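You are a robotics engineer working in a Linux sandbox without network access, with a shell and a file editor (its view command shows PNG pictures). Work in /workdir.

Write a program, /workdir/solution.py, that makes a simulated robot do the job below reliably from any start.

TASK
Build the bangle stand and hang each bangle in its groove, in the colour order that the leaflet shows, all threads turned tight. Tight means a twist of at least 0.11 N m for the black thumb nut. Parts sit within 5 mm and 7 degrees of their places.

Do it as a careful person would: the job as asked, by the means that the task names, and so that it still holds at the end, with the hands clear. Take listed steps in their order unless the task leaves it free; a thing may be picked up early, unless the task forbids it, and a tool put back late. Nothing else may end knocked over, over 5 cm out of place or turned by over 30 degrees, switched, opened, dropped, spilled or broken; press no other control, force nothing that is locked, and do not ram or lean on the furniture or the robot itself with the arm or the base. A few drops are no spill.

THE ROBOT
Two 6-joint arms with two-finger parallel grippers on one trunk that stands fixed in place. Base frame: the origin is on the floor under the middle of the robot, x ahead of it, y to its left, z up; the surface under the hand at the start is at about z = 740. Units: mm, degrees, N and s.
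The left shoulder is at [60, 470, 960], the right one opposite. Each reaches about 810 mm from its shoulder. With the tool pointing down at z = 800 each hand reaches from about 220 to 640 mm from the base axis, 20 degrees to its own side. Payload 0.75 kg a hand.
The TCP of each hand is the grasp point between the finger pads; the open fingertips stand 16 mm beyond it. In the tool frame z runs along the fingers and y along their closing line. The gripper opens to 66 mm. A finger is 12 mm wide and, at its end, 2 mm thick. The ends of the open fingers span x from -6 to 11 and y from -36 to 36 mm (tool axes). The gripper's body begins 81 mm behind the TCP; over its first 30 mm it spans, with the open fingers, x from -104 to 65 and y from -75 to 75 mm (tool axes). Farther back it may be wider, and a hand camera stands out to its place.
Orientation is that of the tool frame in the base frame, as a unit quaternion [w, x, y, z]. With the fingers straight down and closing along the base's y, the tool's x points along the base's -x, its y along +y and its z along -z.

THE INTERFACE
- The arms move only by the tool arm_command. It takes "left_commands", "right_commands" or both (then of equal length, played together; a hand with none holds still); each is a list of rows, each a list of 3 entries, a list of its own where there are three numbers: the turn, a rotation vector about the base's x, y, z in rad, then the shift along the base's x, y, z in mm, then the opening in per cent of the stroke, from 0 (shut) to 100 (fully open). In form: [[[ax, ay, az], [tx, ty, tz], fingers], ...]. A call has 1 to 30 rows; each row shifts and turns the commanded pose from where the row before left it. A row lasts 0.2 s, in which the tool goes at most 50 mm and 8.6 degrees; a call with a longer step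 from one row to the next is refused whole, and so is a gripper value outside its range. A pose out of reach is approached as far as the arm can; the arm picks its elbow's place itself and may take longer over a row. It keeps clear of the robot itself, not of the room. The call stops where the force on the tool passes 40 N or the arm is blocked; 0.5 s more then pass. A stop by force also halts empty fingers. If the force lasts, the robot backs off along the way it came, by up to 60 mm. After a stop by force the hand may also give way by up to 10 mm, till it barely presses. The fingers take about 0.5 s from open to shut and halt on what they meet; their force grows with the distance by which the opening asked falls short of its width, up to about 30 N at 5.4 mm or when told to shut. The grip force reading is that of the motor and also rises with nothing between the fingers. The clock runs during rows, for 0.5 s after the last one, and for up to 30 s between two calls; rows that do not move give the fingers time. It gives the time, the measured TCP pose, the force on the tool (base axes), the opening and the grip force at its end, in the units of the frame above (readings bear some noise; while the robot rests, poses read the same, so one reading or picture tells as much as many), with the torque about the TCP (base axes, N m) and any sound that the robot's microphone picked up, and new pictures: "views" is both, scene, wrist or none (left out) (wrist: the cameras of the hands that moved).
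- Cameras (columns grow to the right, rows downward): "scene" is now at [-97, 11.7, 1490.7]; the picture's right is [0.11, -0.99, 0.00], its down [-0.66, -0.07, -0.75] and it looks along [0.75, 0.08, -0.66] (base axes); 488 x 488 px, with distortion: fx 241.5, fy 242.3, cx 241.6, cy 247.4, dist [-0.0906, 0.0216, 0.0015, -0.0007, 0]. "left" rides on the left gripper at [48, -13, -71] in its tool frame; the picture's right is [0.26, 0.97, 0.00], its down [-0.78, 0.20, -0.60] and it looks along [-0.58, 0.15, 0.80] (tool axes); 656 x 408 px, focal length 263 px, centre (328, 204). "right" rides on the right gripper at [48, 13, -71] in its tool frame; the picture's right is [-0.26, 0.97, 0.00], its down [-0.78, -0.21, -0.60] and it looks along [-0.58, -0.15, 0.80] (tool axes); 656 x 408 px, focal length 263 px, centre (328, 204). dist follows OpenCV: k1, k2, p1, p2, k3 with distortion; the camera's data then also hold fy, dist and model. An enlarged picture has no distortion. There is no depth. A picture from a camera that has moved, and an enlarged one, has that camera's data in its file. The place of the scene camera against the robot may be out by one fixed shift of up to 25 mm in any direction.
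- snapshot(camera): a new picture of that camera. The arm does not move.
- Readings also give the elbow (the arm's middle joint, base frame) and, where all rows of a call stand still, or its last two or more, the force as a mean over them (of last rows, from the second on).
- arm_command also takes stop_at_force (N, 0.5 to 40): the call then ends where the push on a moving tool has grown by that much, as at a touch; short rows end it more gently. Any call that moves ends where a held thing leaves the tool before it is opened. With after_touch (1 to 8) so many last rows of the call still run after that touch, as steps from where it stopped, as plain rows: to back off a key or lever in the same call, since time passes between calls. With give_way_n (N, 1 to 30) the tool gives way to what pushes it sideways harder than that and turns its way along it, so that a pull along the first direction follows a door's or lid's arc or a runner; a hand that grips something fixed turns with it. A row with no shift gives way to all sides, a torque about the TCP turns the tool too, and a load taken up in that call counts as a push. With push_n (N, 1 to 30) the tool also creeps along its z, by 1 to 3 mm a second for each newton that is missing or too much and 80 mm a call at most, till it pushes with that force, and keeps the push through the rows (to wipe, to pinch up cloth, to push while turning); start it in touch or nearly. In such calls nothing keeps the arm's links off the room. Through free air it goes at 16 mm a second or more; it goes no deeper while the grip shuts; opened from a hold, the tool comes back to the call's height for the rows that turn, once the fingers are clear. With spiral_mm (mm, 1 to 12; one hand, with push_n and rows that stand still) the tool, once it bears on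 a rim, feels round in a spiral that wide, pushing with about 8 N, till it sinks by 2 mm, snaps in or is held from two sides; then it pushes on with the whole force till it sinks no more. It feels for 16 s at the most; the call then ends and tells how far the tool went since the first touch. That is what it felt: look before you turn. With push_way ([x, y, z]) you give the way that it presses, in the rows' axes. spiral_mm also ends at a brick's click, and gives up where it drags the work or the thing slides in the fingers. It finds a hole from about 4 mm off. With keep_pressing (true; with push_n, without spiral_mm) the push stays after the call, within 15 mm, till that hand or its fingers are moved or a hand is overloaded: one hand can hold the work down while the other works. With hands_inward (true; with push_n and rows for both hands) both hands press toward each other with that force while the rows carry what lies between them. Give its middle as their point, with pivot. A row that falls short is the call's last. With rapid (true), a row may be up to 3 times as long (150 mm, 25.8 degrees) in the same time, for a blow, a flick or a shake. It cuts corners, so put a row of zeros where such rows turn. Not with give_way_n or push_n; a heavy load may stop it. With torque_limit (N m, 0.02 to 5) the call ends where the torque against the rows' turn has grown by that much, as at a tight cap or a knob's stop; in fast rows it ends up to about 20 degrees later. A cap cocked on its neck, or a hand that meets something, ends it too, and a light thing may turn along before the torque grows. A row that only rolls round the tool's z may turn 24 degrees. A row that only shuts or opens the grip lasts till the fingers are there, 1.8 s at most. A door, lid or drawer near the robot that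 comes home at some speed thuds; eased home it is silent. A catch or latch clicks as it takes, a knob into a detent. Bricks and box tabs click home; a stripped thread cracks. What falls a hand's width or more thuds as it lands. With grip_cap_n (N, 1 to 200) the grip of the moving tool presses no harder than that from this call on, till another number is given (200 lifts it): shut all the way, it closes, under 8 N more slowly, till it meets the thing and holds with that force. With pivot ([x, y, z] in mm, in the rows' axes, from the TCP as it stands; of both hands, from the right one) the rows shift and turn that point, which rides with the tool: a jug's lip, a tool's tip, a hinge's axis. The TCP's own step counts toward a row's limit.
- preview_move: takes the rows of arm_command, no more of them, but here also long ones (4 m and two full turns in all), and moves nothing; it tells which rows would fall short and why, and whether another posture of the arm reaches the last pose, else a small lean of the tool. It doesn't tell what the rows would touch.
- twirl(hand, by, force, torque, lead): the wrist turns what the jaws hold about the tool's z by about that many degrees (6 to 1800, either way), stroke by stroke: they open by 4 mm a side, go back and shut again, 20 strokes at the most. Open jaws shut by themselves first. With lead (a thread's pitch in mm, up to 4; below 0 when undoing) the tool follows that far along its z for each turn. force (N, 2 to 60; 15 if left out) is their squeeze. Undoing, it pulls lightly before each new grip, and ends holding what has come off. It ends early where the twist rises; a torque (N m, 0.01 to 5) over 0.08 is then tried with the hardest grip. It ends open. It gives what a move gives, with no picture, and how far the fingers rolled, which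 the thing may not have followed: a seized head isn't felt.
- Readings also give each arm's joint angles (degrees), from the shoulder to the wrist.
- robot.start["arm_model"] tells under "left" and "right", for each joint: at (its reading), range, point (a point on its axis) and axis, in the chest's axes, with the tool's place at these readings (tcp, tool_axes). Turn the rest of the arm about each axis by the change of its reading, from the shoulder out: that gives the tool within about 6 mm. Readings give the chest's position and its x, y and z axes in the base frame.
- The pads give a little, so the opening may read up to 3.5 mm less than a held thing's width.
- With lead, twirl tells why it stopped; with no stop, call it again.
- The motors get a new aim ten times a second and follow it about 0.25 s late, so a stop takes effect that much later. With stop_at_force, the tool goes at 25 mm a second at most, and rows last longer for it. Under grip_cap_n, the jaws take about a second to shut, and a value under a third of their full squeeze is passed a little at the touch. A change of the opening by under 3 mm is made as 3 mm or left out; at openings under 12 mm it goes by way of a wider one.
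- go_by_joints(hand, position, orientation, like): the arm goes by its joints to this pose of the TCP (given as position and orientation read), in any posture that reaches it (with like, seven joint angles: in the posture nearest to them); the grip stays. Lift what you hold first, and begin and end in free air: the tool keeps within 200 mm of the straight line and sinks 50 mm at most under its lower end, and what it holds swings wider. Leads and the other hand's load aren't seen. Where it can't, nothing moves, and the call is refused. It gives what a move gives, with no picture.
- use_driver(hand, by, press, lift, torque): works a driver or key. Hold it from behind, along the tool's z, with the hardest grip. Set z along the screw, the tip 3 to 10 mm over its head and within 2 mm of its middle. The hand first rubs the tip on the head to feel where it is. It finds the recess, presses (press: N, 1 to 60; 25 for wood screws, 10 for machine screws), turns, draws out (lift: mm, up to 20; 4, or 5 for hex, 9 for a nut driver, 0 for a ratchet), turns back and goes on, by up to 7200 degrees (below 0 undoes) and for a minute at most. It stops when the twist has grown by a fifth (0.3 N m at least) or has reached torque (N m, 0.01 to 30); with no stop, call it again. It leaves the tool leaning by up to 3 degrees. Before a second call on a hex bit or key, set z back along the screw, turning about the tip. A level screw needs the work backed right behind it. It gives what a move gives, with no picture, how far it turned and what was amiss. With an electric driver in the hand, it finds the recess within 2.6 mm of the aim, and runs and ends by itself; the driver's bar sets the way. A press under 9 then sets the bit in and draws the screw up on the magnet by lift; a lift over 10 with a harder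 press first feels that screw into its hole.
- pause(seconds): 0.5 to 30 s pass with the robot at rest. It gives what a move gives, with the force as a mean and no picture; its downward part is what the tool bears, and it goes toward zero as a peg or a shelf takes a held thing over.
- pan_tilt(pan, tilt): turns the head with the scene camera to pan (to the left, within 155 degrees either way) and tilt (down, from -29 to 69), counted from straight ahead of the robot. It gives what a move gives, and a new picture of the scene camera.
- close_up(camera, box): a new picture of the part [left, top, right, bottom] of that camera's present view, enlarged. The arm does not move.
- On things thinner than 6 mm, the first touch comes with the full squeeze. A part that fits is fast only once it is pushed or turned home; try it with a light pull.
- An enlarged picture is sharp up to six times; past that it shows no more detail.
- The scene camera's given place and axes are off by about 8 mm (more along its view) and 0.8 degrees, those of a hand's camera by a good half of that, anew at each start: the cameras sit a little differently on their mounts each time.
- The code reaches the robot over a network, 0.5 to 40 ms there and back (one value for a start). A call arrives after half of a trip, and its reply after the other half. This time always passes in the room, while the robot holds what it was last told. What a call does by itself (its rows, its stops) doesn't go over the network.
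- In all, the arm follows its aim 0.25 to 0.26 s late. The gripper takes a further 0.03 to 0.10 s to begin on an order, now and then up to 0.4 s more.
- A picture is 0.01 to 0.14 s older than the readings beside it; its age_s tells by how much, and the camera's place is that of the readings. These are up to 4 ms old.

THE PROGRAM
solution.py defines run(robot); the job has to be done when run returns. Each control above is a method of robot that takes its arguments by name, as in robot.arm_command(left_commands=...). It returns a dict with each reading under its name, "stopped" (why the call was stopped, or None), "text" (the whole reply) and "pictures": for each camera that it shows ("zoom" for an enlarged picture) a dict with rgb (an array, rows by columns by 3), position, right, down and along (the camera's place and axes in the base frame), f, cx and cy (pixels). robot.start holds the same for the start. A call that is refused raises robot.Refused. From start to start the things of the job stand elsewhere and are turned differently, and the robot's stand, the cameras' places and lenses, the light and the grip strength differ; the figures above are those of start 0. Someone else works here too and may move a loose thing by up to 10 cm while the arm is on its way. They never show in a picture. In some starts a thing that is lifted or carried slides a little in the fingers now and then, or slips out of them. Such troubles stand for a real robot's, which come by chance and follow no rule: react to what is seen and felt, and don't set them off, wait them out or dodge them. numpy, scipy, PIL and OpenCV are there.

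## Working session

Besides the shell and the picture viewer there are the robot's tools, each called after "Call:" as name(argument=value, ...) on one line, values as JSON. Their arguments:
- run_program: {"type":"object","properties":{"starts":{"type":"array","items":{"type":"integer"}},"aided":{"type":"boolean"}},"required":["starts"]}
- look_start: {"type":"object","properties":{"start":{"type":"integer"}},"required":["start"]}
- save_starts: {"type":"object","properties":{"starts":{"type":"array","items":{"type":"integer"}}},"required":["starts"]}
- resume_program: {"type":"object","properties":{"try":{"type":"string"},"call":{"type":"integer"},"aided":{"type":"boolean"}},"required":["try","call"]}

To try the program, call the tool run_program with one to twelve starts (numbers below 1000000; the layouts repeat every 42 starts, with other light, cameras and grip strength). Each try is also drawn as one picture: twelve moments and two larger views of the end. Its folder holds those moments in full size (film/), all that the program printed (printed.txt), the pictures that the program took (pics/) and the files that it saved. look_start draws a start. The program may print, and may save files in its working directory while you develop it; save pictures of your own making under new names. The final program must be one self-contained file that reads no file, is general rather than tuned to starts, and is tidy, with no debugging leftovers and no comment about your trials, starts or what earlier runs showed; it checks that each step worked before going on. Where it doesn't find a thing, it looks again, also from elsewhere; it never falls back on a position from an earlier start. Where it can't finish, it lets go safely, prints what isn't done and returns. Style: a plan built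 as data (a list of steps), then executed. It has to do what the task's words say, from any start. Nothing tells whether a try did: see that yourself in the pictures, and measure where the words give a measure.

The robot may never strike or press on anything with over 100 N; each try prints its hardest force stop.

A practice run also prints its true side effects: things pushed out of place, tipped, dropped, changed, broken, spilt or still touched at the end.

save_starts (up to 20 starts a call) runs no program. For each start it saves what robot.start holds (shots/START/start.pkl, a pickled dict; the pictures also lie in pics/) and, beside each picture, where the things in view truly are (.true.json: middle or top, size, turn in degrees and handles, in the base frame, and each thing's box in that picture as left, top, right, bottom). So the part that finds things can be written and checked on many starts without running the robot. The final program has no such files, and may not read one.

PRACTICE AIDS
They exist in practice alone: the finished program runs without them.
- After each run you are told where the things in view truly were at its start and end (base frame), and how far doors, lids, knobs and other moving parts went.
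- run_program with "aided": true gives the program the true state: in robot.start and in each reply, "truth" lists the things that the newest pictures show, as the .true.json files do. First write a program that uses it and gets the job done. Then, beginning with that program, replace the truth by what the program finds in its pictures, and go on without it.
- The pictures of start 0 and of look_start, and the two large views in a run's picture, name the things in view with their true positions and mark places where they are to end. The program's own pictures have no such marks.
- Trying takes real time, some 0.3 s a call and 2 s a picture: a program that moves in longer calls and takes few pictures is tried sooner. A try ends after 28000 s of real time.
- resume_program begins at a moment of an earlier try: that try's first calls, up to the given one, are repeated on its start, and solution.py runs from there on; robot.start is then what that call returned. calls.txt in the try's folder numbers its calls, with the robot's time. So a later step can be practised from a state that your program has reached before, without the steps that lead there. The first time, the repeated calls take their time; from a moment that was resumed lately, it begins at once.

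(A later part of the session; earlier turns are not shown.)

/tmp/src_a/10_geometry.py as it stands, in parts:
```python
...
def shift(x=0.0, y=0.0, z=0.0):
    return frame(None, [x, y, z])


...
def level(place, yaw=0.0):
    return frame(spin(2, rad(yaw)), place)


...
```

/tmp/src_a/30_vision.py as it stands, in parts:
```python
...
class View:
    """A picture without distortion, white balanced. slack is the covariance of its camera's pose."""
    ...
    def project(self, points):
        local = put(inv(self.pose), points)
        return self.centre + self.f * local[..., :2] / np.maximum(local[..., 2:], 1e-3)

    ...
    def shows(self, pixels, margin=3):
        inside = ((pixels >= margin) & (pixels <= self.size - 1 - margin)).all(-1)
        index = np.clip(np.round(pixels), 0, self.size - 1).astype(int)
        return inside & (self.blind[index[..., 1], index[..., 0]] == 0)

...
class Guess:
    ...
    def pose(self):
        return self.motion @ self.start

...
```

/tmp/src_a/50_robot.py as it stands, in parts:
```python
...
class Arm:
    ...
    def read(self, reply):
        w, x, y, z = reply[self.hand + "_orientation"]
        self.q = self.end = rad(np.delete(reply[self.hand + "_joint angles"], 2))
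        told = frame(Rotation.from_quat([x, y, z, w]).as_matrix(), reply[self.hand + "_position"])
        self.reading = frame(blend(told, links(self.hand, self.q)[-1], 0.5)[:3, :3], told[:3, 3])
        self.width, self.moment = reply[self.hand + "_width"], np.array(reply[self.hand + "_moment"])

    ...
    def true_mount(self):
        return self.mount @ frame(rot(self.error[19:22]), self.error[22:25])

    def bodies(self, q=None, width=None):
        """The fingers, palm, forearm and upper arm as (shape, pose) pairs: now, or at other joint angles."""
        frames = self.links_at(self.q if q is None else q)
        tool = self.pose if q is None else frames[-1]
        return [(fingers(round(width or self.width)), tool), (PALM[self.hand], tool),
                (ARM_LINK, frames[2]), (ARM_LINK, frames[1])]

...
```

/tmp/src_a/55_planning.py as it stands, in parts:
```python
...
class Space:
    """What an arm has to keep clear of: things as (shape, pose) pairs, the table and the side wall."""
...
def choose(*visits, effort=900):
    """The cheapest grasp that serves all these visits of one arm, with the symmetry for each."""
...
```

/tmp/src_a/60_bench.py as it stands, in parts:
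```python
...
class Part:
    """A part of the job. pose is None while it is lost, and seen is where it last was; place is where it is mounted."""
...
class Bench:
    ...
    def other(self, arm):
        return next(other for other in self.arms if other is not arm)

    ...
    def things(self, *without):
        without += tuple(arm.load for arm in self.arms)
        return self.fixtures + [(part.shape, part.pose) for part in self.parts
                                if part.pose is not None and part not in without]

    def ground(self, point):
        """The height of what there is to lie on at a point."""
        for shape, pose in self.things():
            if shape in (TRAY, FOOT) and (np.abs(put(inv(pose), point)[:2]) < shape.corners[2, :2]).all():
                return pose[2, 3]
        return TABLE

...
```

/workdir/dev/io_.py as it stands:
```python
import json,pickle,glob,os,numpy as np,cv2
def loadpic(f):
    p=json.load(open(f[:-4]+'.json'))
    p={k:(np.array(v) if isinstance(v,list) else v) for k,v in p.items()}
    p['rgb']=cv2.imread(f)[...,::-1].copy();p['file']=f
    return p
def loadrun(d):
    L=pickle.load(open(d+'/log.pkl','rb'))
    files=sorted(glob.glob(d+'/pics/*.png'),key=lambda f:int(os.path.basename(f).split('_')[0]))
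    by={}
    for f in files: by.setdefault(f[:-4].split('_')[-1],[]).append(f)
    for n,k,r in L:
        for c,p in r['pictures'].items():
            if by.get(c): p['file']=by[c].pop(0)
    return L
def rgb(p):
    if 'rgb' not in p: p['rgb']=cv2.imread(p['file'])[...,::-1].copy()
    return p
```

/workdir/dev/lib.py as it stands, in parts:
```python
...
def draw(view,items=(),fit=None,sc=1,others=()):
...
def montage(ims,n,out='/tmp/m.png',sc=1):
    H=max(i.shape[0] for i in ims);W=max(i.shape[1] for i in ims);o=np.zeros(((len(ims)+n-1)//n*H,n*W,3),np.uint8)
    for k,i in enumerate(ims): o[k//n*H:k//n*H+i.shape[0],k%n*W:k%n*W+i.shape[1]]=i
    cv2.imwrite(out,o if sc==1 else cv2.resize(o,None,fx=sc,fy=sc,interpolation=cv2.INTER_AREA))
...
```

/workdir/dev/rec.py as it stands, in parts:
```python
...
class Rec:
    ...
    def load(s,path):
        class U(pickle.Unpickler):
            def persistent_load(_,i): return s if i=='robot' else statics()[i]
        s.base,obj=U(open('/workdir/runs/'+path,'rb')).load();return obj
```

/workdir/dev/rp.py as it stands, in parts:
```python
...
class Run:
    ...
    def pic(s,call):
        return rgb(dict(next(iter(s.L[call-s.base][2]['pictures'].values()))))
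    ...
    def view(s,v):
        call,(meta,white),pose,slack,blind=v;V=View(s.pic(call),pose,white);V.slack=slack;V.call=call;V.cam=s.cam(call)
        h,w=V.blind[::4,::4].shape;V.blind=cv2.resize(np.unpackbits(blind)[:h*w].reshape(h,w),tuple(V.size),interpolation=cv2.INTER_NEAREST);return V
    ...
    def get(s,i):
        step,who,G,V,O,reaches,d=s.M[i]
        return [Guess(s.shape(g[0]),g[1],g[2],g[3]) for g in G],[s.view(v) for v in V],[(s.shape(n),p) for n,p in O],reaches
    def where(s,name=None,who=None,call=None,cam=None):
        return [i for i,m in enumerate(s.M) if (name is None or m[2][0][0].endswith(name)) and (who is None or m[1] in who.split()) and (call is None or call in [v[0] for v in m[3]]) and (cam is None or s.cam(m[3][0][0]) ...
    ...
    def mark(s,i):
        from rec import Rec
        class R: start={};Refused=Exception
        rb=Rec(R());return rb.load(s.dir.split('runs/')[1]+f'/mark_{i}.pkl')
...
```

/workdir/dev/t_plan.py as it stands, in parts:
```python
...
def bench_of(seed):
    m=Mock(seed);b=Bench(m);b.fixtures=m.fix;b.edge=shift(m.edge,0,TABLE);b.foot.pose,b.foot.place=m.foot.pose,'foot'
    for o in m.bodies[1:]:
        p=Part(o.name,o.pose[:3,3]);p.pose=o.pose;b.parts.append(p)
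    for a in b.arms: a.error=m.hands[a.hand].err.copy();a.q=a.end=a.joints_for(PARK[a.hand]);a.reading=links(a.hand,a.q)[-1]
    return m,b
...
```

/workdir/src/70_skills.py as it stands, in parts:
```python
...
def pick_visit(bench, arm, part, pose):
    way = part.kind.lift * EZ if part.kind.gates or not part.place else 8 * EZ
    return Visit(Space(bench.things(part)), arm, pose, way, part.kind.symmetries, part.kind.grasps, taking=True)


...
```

View /tmp/nuts.jpg

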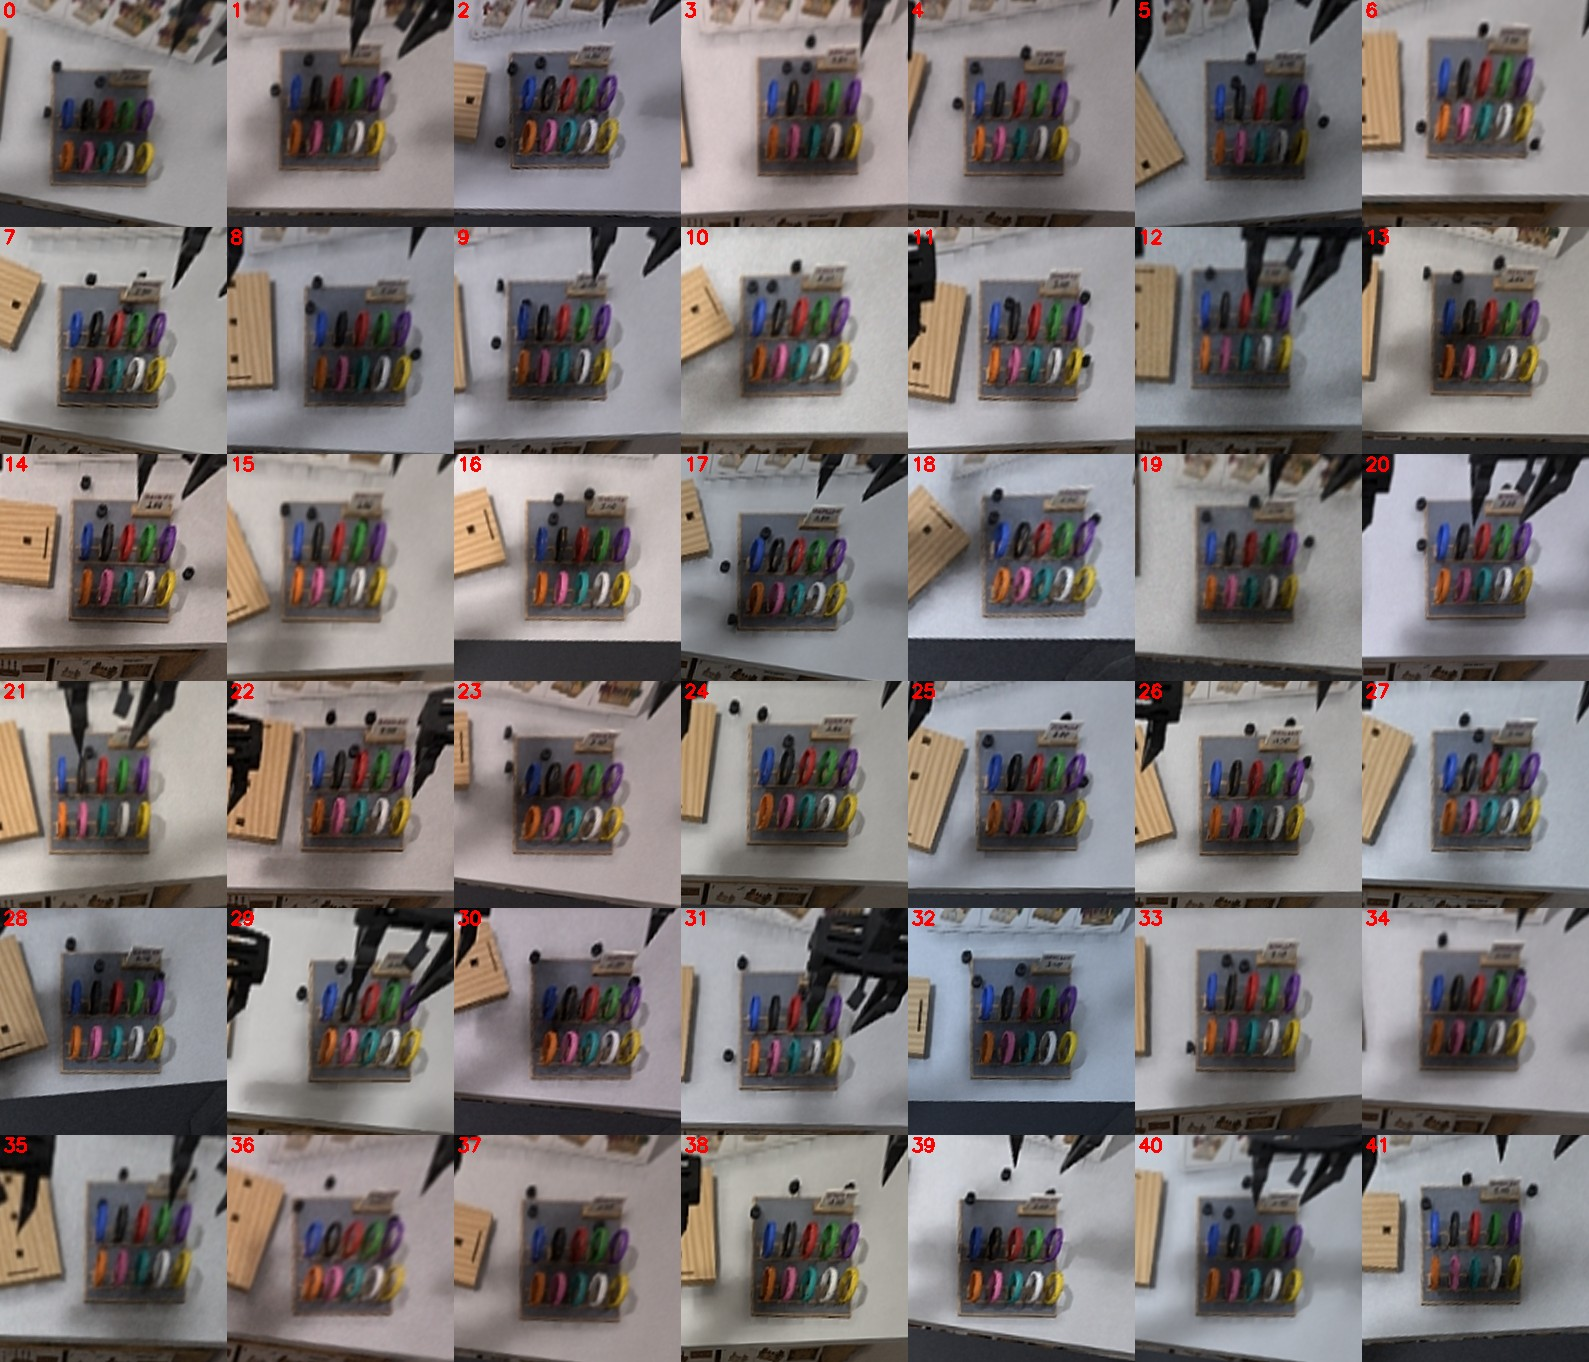

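```bash
cd /workdir/dev; cat > t_palm.py <<'E'
from rp import *
R=Run('029_start93');b=R.mark(9)
out=[]
for i in R.where(who='sight',name='?')+R.where(who='sight',name='foot'):
    G,V,O,re=R.get(i);v=V[0]
    if v.call<150: continue
    out.append((v.call,v.cam))
print(out)
# full snapshots of a hand's camera or wide head views with the other hand in them
ims=[]
for i in R.where(who='locate_foot'):
    G,V,O,re=R.get(i);v=V[0]
    if v.call<200 or v.blind.mean()<.1 or any(c==v.call for c,_ in ims): continue
    rep=next(r for n,k,r in R.L[v.call-R.base::-1] if 'left_position' in r)
    items=[]
    for a in b.arms: a.read(rep);items+=a.bodies()[:2]
    v.image=255*(v.image/255)**.5;v.blind[:]=0
    ims.append((v.call,draw(v,items,sc=1.5)))
print([c for c,_ in ims]);montage([i for c,i in ims[:6]],3,'/tmp/m.jpg',.8)
E
python t_palm.py
```

```text
[]
[]Traceback (most recent call last):
  File "/workdir/dev/t_palm.py", line 19, in <module>
    print([c for c,_ in ims]);montage([i for c,i in ims[:6]],3,'/tmp/m.jpg',.8)
                              ~~~~~~~^^^^^^^^^^^^^^^^^^^^^^^^^^^^^^^^^^^^^^^^^^
  File "/workdir/dev/lib.py", line 19, in montage
    H=max(i.shape[0] for i in ims);W=max(i.shape[1] for i in ims);o=np.zeros(((len(ims)+n-1)//n*H,n*W,3),np.uint8)
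ValueError: max() iterable argument is empty
```

```bash
cd /workdir/dev; cat > t_palm.py <<'E'
from rp import *
R=Run('029_start93');b=R.mark(9)
from collections import Counter;print(Counter((m[1],m[2][0][0]) for m in R.M))
ims=[];seen=set()
for i,m in enumerate(R.M):
  for vv in m[3]:
    if vv[0] in seen or vv[0]<100 or np.unpackbits(vv[4]).mean()<.12: continue
    seen.add(vv[0]);v=R.view(vv)
    rep=next(r for n,k,r in R.L[v.call-R.base::-1] if 'left_position' in r)
    items=[];n=0
    for a in b.arms:
        a.read(rep)
        if a.hand!=v.cam: items+=a.bodies()[:2];n+=v.shows(v.project(put(a.pose,PALM[a.hand].corners)),0).size*0+((np.abs(v.project(put(a.pose,PALM[a.hand].corners))/v.size-.5)<.5).all(1)).mean()
    v.image=255*(v.image/255)**.5;v.blind[:]=0
    ims.append((n,v.call,v.cam,draw(v,items,sc=1.5)))
ims.sort(key=lambda t:-t[0]);print([t[:3] for t in ims[:14]]);montage([t[3] for t in ims[:12:2]],3,'/tmp/m.jpg',.7)
E
python t_palm.py
```

```text
Counter({('_', 'nut'): 90, ('_', 'foot'): 57, ('_', 'long roll'): 34, ('_', '?'): 12, ('_', 'sign'): 8, ('_', 'short post'): 7, ('_', 'middling post'): 7, ('_', 'tall post'): 7, ('_', 'short roll'): 2, ('_', 'orange bangle'): 1, ('_', 'yellow bangle'): 1, ('_', 'blue bangle'): 1, ('_', 'purple bangle'): 1, ('_', 'white bangle'): 1, ('_', 'black bangle'): 1, ('_', 'red bangle'): 1, ('_', 'green bangle'): 1, ('_', 'teal bangle'): 1, ('_', 'pink bangle'): 1})
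[(np.float64(1.0), 305, 'scene'), (np.float64(1.0), 309, 'scene'), (np.float64(1.0), 316, 'scene'), (np.float64(1.0), 320, 'scene'), (np.float64(1.0), 335, 'scene'), (np.float64(1.0), 339, 'scene'), (np.float64(1.0), 351, 'scene'), (np.float64(1.0), 355, 'scene'), (np.float64(1.0), 370, 'scene'), (np.float64(1.0), 374, 'scene'), (np.float64(1.0), 377, 'scene'), (np.float64(1.0), 381, 'scene'), (np.float64(1.0), 386, 'scene'), (np.float64(1.0), 390, 'scene')]
```

View /tmp/m.jpg

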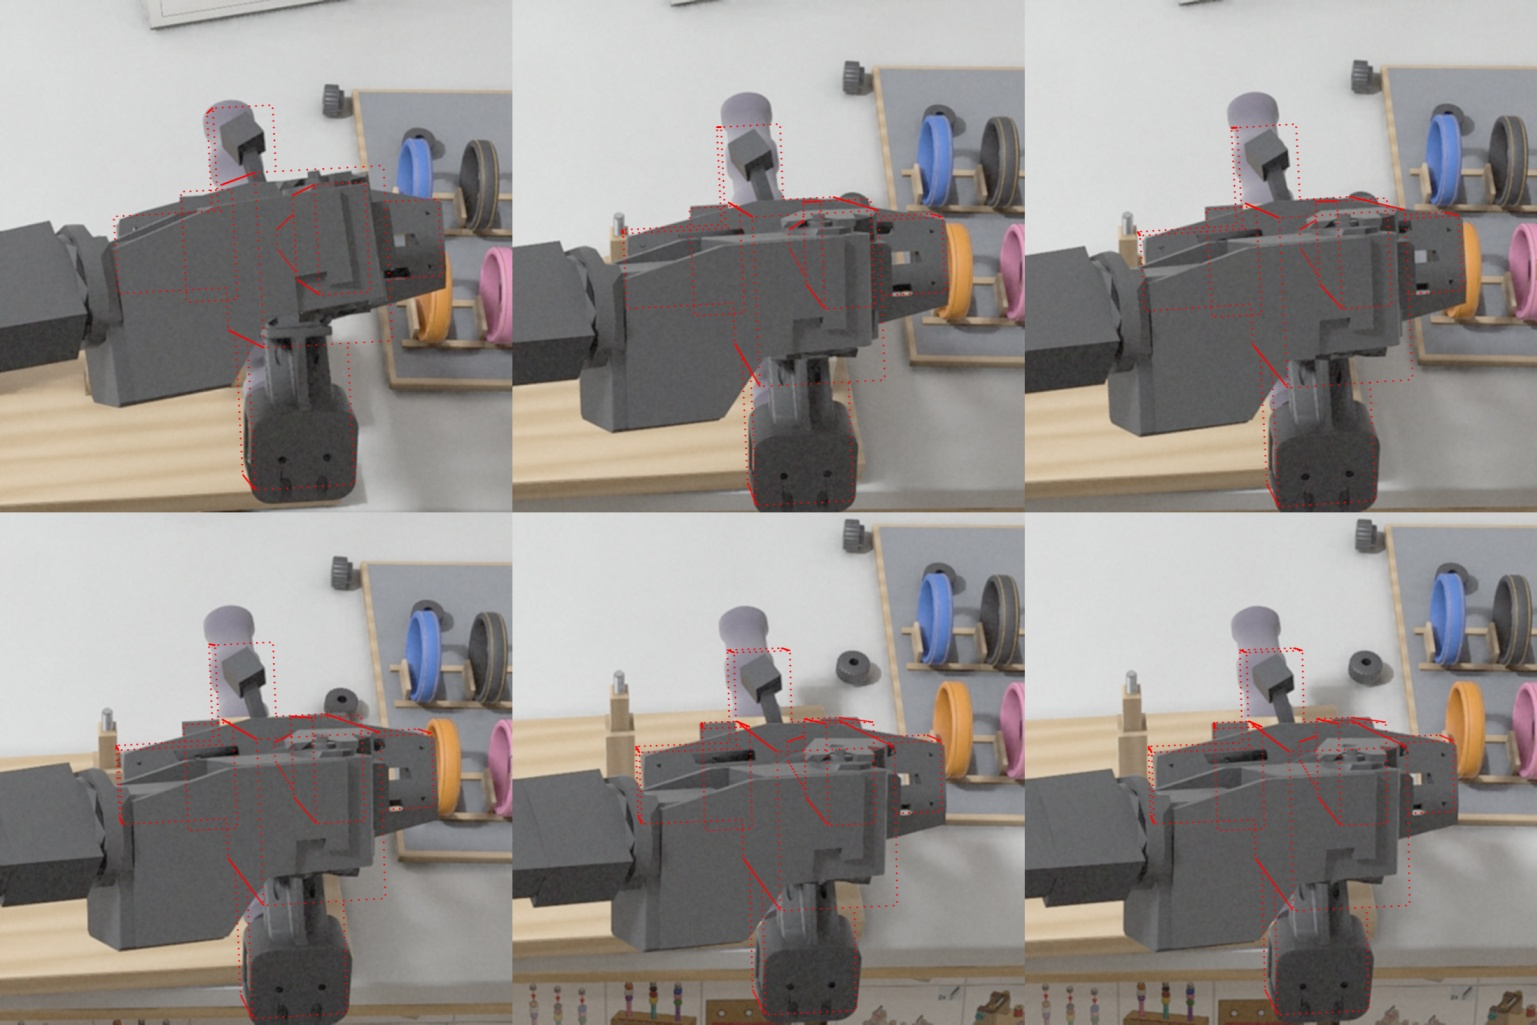

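```bash
cd /workdir/dev; cat > t_palm.py <<'E'
from rp import *
ims=[]
for run in('029_start93','029_start126','029_start90'):
  R=Run(run);b=R.mark(6)
  for c,(n,k,r) in enumerate(R.L):
    if 'left_position' in r:
        for a in b.arms: a.read(r)
    if k.get('camera') in('left','right') and c>150:
        a=next(a for a in b.arms if a.hand==k['camera']);o=b.other(a);P=a.pose@a.true_mount();p=next(iter(r['pictures'].values()))
        loc=put(inv(P)@o.pose,PALM[o.hand].corners[:8]);px=loc[:,:2]/loc[:,2:]*p['f']+[p['cx'],p['cy']]
        ins=((px>0)&(px<[656,408])).all(1)&(loc[:,2]>0)
        if ins.mean()>.3:
            v=View(R.pic(c+R.base),P,a.white);v.image=255*(v.image/255)**.5
            ims.append((ins.mean()*p['f']/loc[:,2].mean(),run,c,draw(v,o.bodies()[:2],sc=1.5)))
ims.sort(key=lambda t:-t[0]);print([(round(t[0],1),)+t[1:3] for t in ims[:14]]);montage([t[3] for t in ims[:8:2]],2,'/tmp/m.jpg',.7)
E
python t_palm.py
```

```text
[(np.float64(3.0), '029_start93', 356), (np.float64(2.9), '029_start93', 352), (np.float64(2.8), '029_start93', 382), (np.float64(2.7), '029_start93', 340), (np.float64(2.6), '029_start93', 398), (np.float64(2.6), '029_start93', 317), (np.float64(2.6), '029_start93', 387), (np.float64(2.6), '029_start93', 394), (np.float64(2.6), '029_start93', 336), (np.float64(2.6), '029_start93', 371), (np.float64(2.6), '029_start93', 378), (np.float64(2.5), '029_start93', 321), (np.float64(2.3), '029_start93', 375), (np.float64(2.2), '029_start93', 306)]
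```

View /tmp/m.jpg

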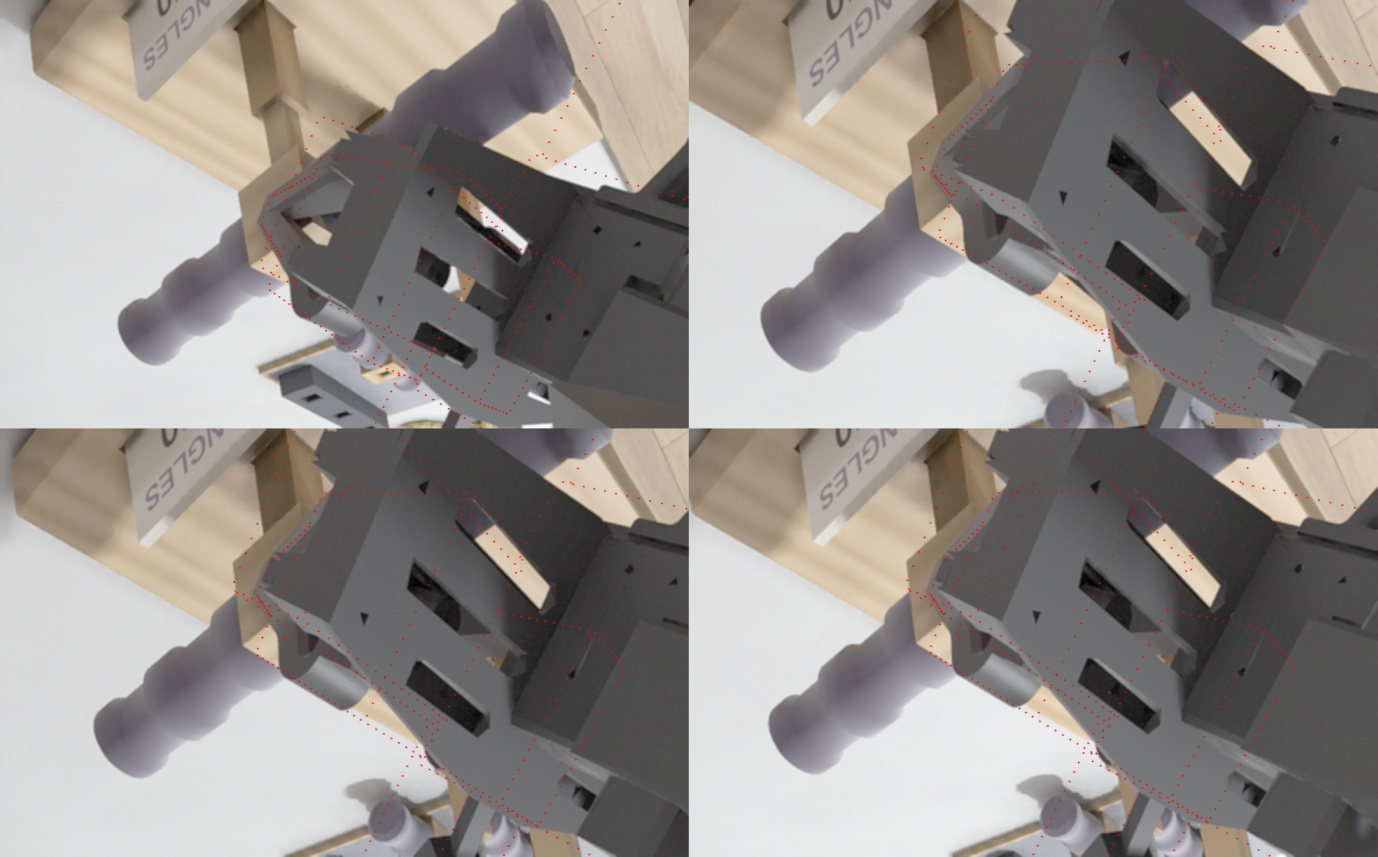

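```bash
cd /workdir/dev; cat > t_map.py <<'E'
from t_plan import *
for seed in [int(a) for a in sys.argv[1:] if a.isdigit()]:
    m,b=bench_of(seed);R=m.trays[1];b.parts=[p for p in b.parts if 'bangle' in p.name or p is b.foot];b.foot.pose=level([m.edge+80,20,764],90)
    p=Part('nut',R[:3,3]);b.parts.append(p);arm=b.arms[1];print(seed,R[:2,3].round(),'leaflet',put(inv(R),m.leaf[:3,3]).round())
    for x in(175,150,120,95,70):
        row=[]
        for y in(150,125,95,60,25,-10,-45,-80):
            P=R@shift(x,y,0);P[2,3]=b.ground(P[:3,3])+9;p.pose=P
            if Space(b.things(p)).gap(p.shape,shift(z=1)@P)<.5: row.append('   .    ');continue
            c=choose(pick_visit(b,arm,p,P));row.append(f"{norm((P[:3,3]-arm.shoulder)[:2]):.0f}:{c.cost:4.1f}")
        print('  ',x,' '.join(row),flush=True)
E
timeout 500 python t_map.py 6 7 15
```

```text
6 [ 592. -315.] leaflet [241.  44.  -8.]
   175 779: inf 770: inf 760: inf 749: inf 740: inf 733: inf 727: inf 722: inf
   150 756: inf 747: inf 736: inf 725: inf 716: inf 708: inf 702: inf 698: inf
   120 729: inf 719: inf 708: inf 697: inf 687: inf 679: inf    .        .    
   95 706: inf 696: inf 685: inf 673: inf 663: inf    .        .        .    
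   70 684: inf 673: inf 661: inf 649: inf 639: inf 630: inf 623: 6.5 618: inf
7 [ 526. -221.] leaflet [254.  44.  -8.]
   175 761: inf 750: inf 739: inf 726: inf 716: inf 707: inf 699: inf 694: 4.6
   150 738: inf 727: inf 715: inf 703: inf 692: inf 683: 6.9 675: inf 669: 3.3
   120 711: inf 700: inf 688: inf 675: inf 663: inf 653: 5.1    .        .    
   95 689: inf 678: inf 665: inf 651: inf 639: 2.8    .        .        .    
   70 667: 4.3 655: inf 642: 5.2 628: inf 616: 3.0 605: 2.3 597: 2.1 590: 2.1
15 [ 564. -314.] leaflet [241.  90.  -8.]
   175 744: inf 733: inf 721: inf 707: inf 696: inf 686: inf 678: 4.2 671: 4.1
   150 722: inf 710: inf 698: inf 684: inf 672: 6.4 662: 2.8 653: 2.5 646: 2.3
   120 696: inf 684: inf 670: inf 656: inf 644: 4.5 633: 3.7    .        .    
   95 674: inf 662: inf 648: inf 633: 2.5 620: 2.0    .        .        .    
   70 652: 3.8 640: inf 626: 4.4 610: inf 597: 1.9 585: 1.5 575: 1.5 568: 1.8
```

```bash
cd /workdir/dev; python - <<'E'
import pickle
st=pickle.load(open('/workdir/shots/0/start.pkl','rb'));m=st['arm_model']['right']
for k,v in m.items(): print(k,v if k!='joints' else [(j['at'],j['range']) for j in v])
E
sed -n 42,200p ../src/25_solids.py | sed -n '1,54p;98,104p;126,160p'
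```

```text
at [30.43, 6.88, 0.0, 91.73, 0.01, 82.6, 30.23]
range [[-175.0, 175.0], [-104.0, 70.0], [0.0, 0.0], [2.0, 178.0], [-175.0, 175.0], [-105.0, 126.0], [-175.0, 175.0]]
point [[60.0, -470.0, -48.1], [60.0, -470.0, 0.0], [60.0, -470.0, 0.0], [142.0, -421.8, 290.7], [312.5, -321.7, 260.7], [397.7, -271.6, 245.8], [395.8, -272.7, 141.1]]
axis [[0.0, 0.0, 1.0], [-0.5065, 0.8622, 0.0], [0.0, 0.0, 0.0], [-0.5065, 0.8622, 0.0], [0.8525, 0.5008, -0.1498], [-0.5065, 0.8622, 0.0001], [-0.0183, -0.0106, -0.9998]]
slides [False, False, False, False, False, False, False]
tcp [394.2, -273.7, 46.1]
tool_axes [[-0.9998, -0.0026, 0.0175], [-0.0028, 0.9999, -0.0105], [-0.0175, -0.0106, -0.9998]]
class Block:
    """A solid between two level rectangles, each given as (x from, x to, y from, y to, z)."""

    FACES = [(0, 1, 2, 3), (4, 5, 6, 7)] + [(i, (i + 1) % 4, (i + 1) % 4 + 4, i + 4) for i in range(4)]

    def __init__(self, bottom, top, step=3.0, open_ends=()):
        self.step, self.open_ends = step, open_ends
        self.corners = np.array([[r[i], r[j], r[4]] for r in (bottom, top)
                                 for i, j in ((0, 2), (1, 2), (1, 3), (0, 3))], float)
        self.quads = quads = self.corners[np.array(self.FACES)]
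        normals = unit(np.cross(quads[:, 2] - quads[:, 0], quads[:, 3] - quads[:, 1]))
        self.normals = normals * np.sign(((quads.mean(1) - self.corners.mean(0)) * normals).sum(1))[:, None]
        self.limits = (self.normals * quads[:, 0]).sum(1)

    @cached_property
    def rows(self):
        rows = []
        for a, b in combinations(range(6), 2):
            ends = self.corners[sorted(set(self.FACES[a]) & set(self.FACES[b]))]
            if len(ends) and a not in self.open_ends:
                points = stations(*ends, self.step)
                rows.append(np.c_[points, np.tile(np.r_[unit(ends[1] - ends[0]), self.normals[a], self.normals[b]],
                                                  (len(points), 1))])
        return np.vstack(rows)

    @cached_property
    def points(self):
        """Points on the faces; on broad faces, only along their sides."""
        faces = []
        for a, b, c, d in self.quads:
            counts = [int(norm(side) / GRAIN) + 2 for side in (b - a, d - a)]
            grid = np.linspace(np.linspace(a, b, counts[0]), np.linspace(d, c, counts[0]), counts[1])
            faces += [grid[[0, -1]], grid[:, [0, -1]]] if min(counts) > 12 else [grid]
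        return np.unique(np.vstack([face.reshape(-1, 3) for face in faces]).round(1), axis=0)

    def edges(self, eye):
        return facing_edges(self.rows, eye)

    def hides(self, points, ends, grow=-0.15):
        enter, leave = slab(points @ self.normals.T, (ends - points) @ self.normals.T, self.limits + grow)
        return leave > enter

    def gap(self, points):
        return (self.normals @ points.T - self.limits[:, None]).max(0)

    def mask(self, project, size):
        return convex_mask(project(self.corners), size)


def box(length, width, low, high, step=3.0, x=0.0, y=0.0):
    sides = (x - length / 2, x + length / 2, y - width / 2, y + width / 2)
    return Block(sides + (low,), sides + (high,), step)


    def gap(self, points):
        along, out = points @ self.axis, norm(self.flat(points), axis=-1)
        return np.max([along - self.high, self.low - along, out - self.radius,
                       self.bore - out if self.bore else out - self.radius], axis=0)

    def mask(self, project, size):
        mask = convex_mask(project(self.corners), size)
class Shape:
    """A body made of skins. hull is a plainer form of it, by which it hides and touches other things."""

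    def __init__(self, *skins, hull=None):
        self.skins = skins
        self.solids = [solid for skin in skins for solid in skin.solids] or hull
        self.hull = hull or self.solids
        self.corners = np.vstack([solid.corners for solid in self.hull])
        self.middle = (self.corners.min(0) + self.corners.max(0)) / 2
        self.radius = norm(self.corners - self.middle, axis=1).max()

    @cached_property
    def points(self):
        return np.vstack([solid.points for solid in self.solids])

    def edges(self, skin, eye):
        """The edges of one skin that the body itself does not hide."""
        groups = [solid.edges(eye) for solid in skin.solids]
        rows = np.vstack(groups)
        points, keep = rows[:, :3] + 0.4 * unit(eye - rows[:, :3]), np.ones(len(rows), bool)
        for solid in self.solids:
            own = np.repeat([solid is owner for owner in skin.solids], [len(group) for group in groups])
            keep &= own | ~solid.hides(points, eye)
        return np.vstack([rows[keep]] + ([skin.marks(eye)] if skin.marks else []))

    def hides(self, points, ends, grow=-0.15):
        return np.any([solid.hides(points, ends, grow) for solid in self.hull], axis=0)

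    def gap(self, points):
        return min(solid.gap(points).min() for solid in self.hull)


def mask_of(solids, pose, project, size):
    return np.bitwise_or.reduce([solid.mask(lambda points: project(put(pose, points)), size) for solid in solids])
```

```bash
cd /workdir/dev; cat ed.py; python - <<'E'
from rp import *
for run in('028_start46','028_start48','028_start51','028_start84','029_start88','029_start90','029_start93','029_start126'):
    try: b=Run(run).mark(2)
    except Exception as e: print(run,e);continue
    R=[p for s,p in b.fixtures if s is TRAY][1]
    print(run,[(put(inv(R),p.pose[:3,3]).round().tolist(),round(p.pose[2,2],1)) for p in b.parts if p.name=='nut' and p.pose is not None],[round(p.pose[2,2],1) for p in b.parts if 'roll' in p.name and p.pose is not None])
E
```

```text
"dev: sub(file-prefix, old, new)"
import glob
def sub(f,old,new,n=1):
    p=glob.glob(f'/workdir/src/{f}*')[0] if f[0].isdigit() else '/workdir/dev/'+f;s=open(p).read()
    assert s.count(old)>=1 and (n==0 or s.count(old)==n),(f,old[:60],s.count(old));open(p,'w').write(s.replace(old,new))
def between(f,a,b,new):
    p=glob.glob(f'/workdir/src/{f}*')[0];s=open(p).read();i=s.index(a);j=s.index(b,i+1) if b else len(s);open(p,'w').write(s[:i]+new+s[j:])
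028_start46 [([129.0, -21.0, 9.0], np.float64(1.0)), ([96.0, 89.0, 9.0], np.float64(1.0)), ([24.0, 126.0, 1.0], np.float64(1.0))] [np.float64(1.0), np.float64(1.0), np.float64(0.0)]
028_start48 [([145.0, -13.0, 1.0], np.float64(1.0)), ([-108.0, -125.0, 3.0], np.float64(0.0)), ([-67.0, 125.0, 1.0], np.float64(1.0))] [np.float64(1.0), np.float64(1.0), np.float64(1.0)]
028_start51 [([-9.0, 136.0, 1.0], np.float64(1.0)), ([114.0, 122.0, 1.0], np.float64(1.0))] [np.float64(1.0), np.float64(1.0), np.float64(1.0)]
028_start84 [([28.0, 118.0, 1.0], np.float64(1.0)), ([136.0, 100.0, 2.0], np.float64(1.0)), ([97.0, 4.0, 9.0], np.float64(1.0))] [np.float64(1.0), np.float64(1.0), np.float64(1.0)]
029_start88 [([25.0, 124.0, 1.0], np.float64(1.0)), ([96.0, 87.0, 9.0], np.float64(1.0)), ([137.0, -27.0, 1.0], np.float64(1.0))] [np.float64(1.0), np.float64(1.0)]
029_start90 [([145.0, -13.0, 1.0], np.float64(1.0)), ([-107.0, -127.0, 3.0], np.float64(0.0)), ([-71.0, 121.0, 1.0], np.float64(1.0))] [np.float64(1.0), np.float64(1.0), np.float64(1.0)]
029_start93 [([115.0, 120.0, 1.0], np.float64(1.0)), ([-8.0, 135.0, 1.0], np.float64(1.0))] [np.float64(1.0), np.float64(1.0), np.float64(1.0)]
029_start126 [([30.0, 116.0, -3.0], np.float64(-1.0)), ([136.0, 100.0, 2.0], np.float64(1.0)), ([97.0, 4.0, 9.0], np.float64(1.0))] [np.float64(1.0), np.float64(1.0), np.float64(1.0)]
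```

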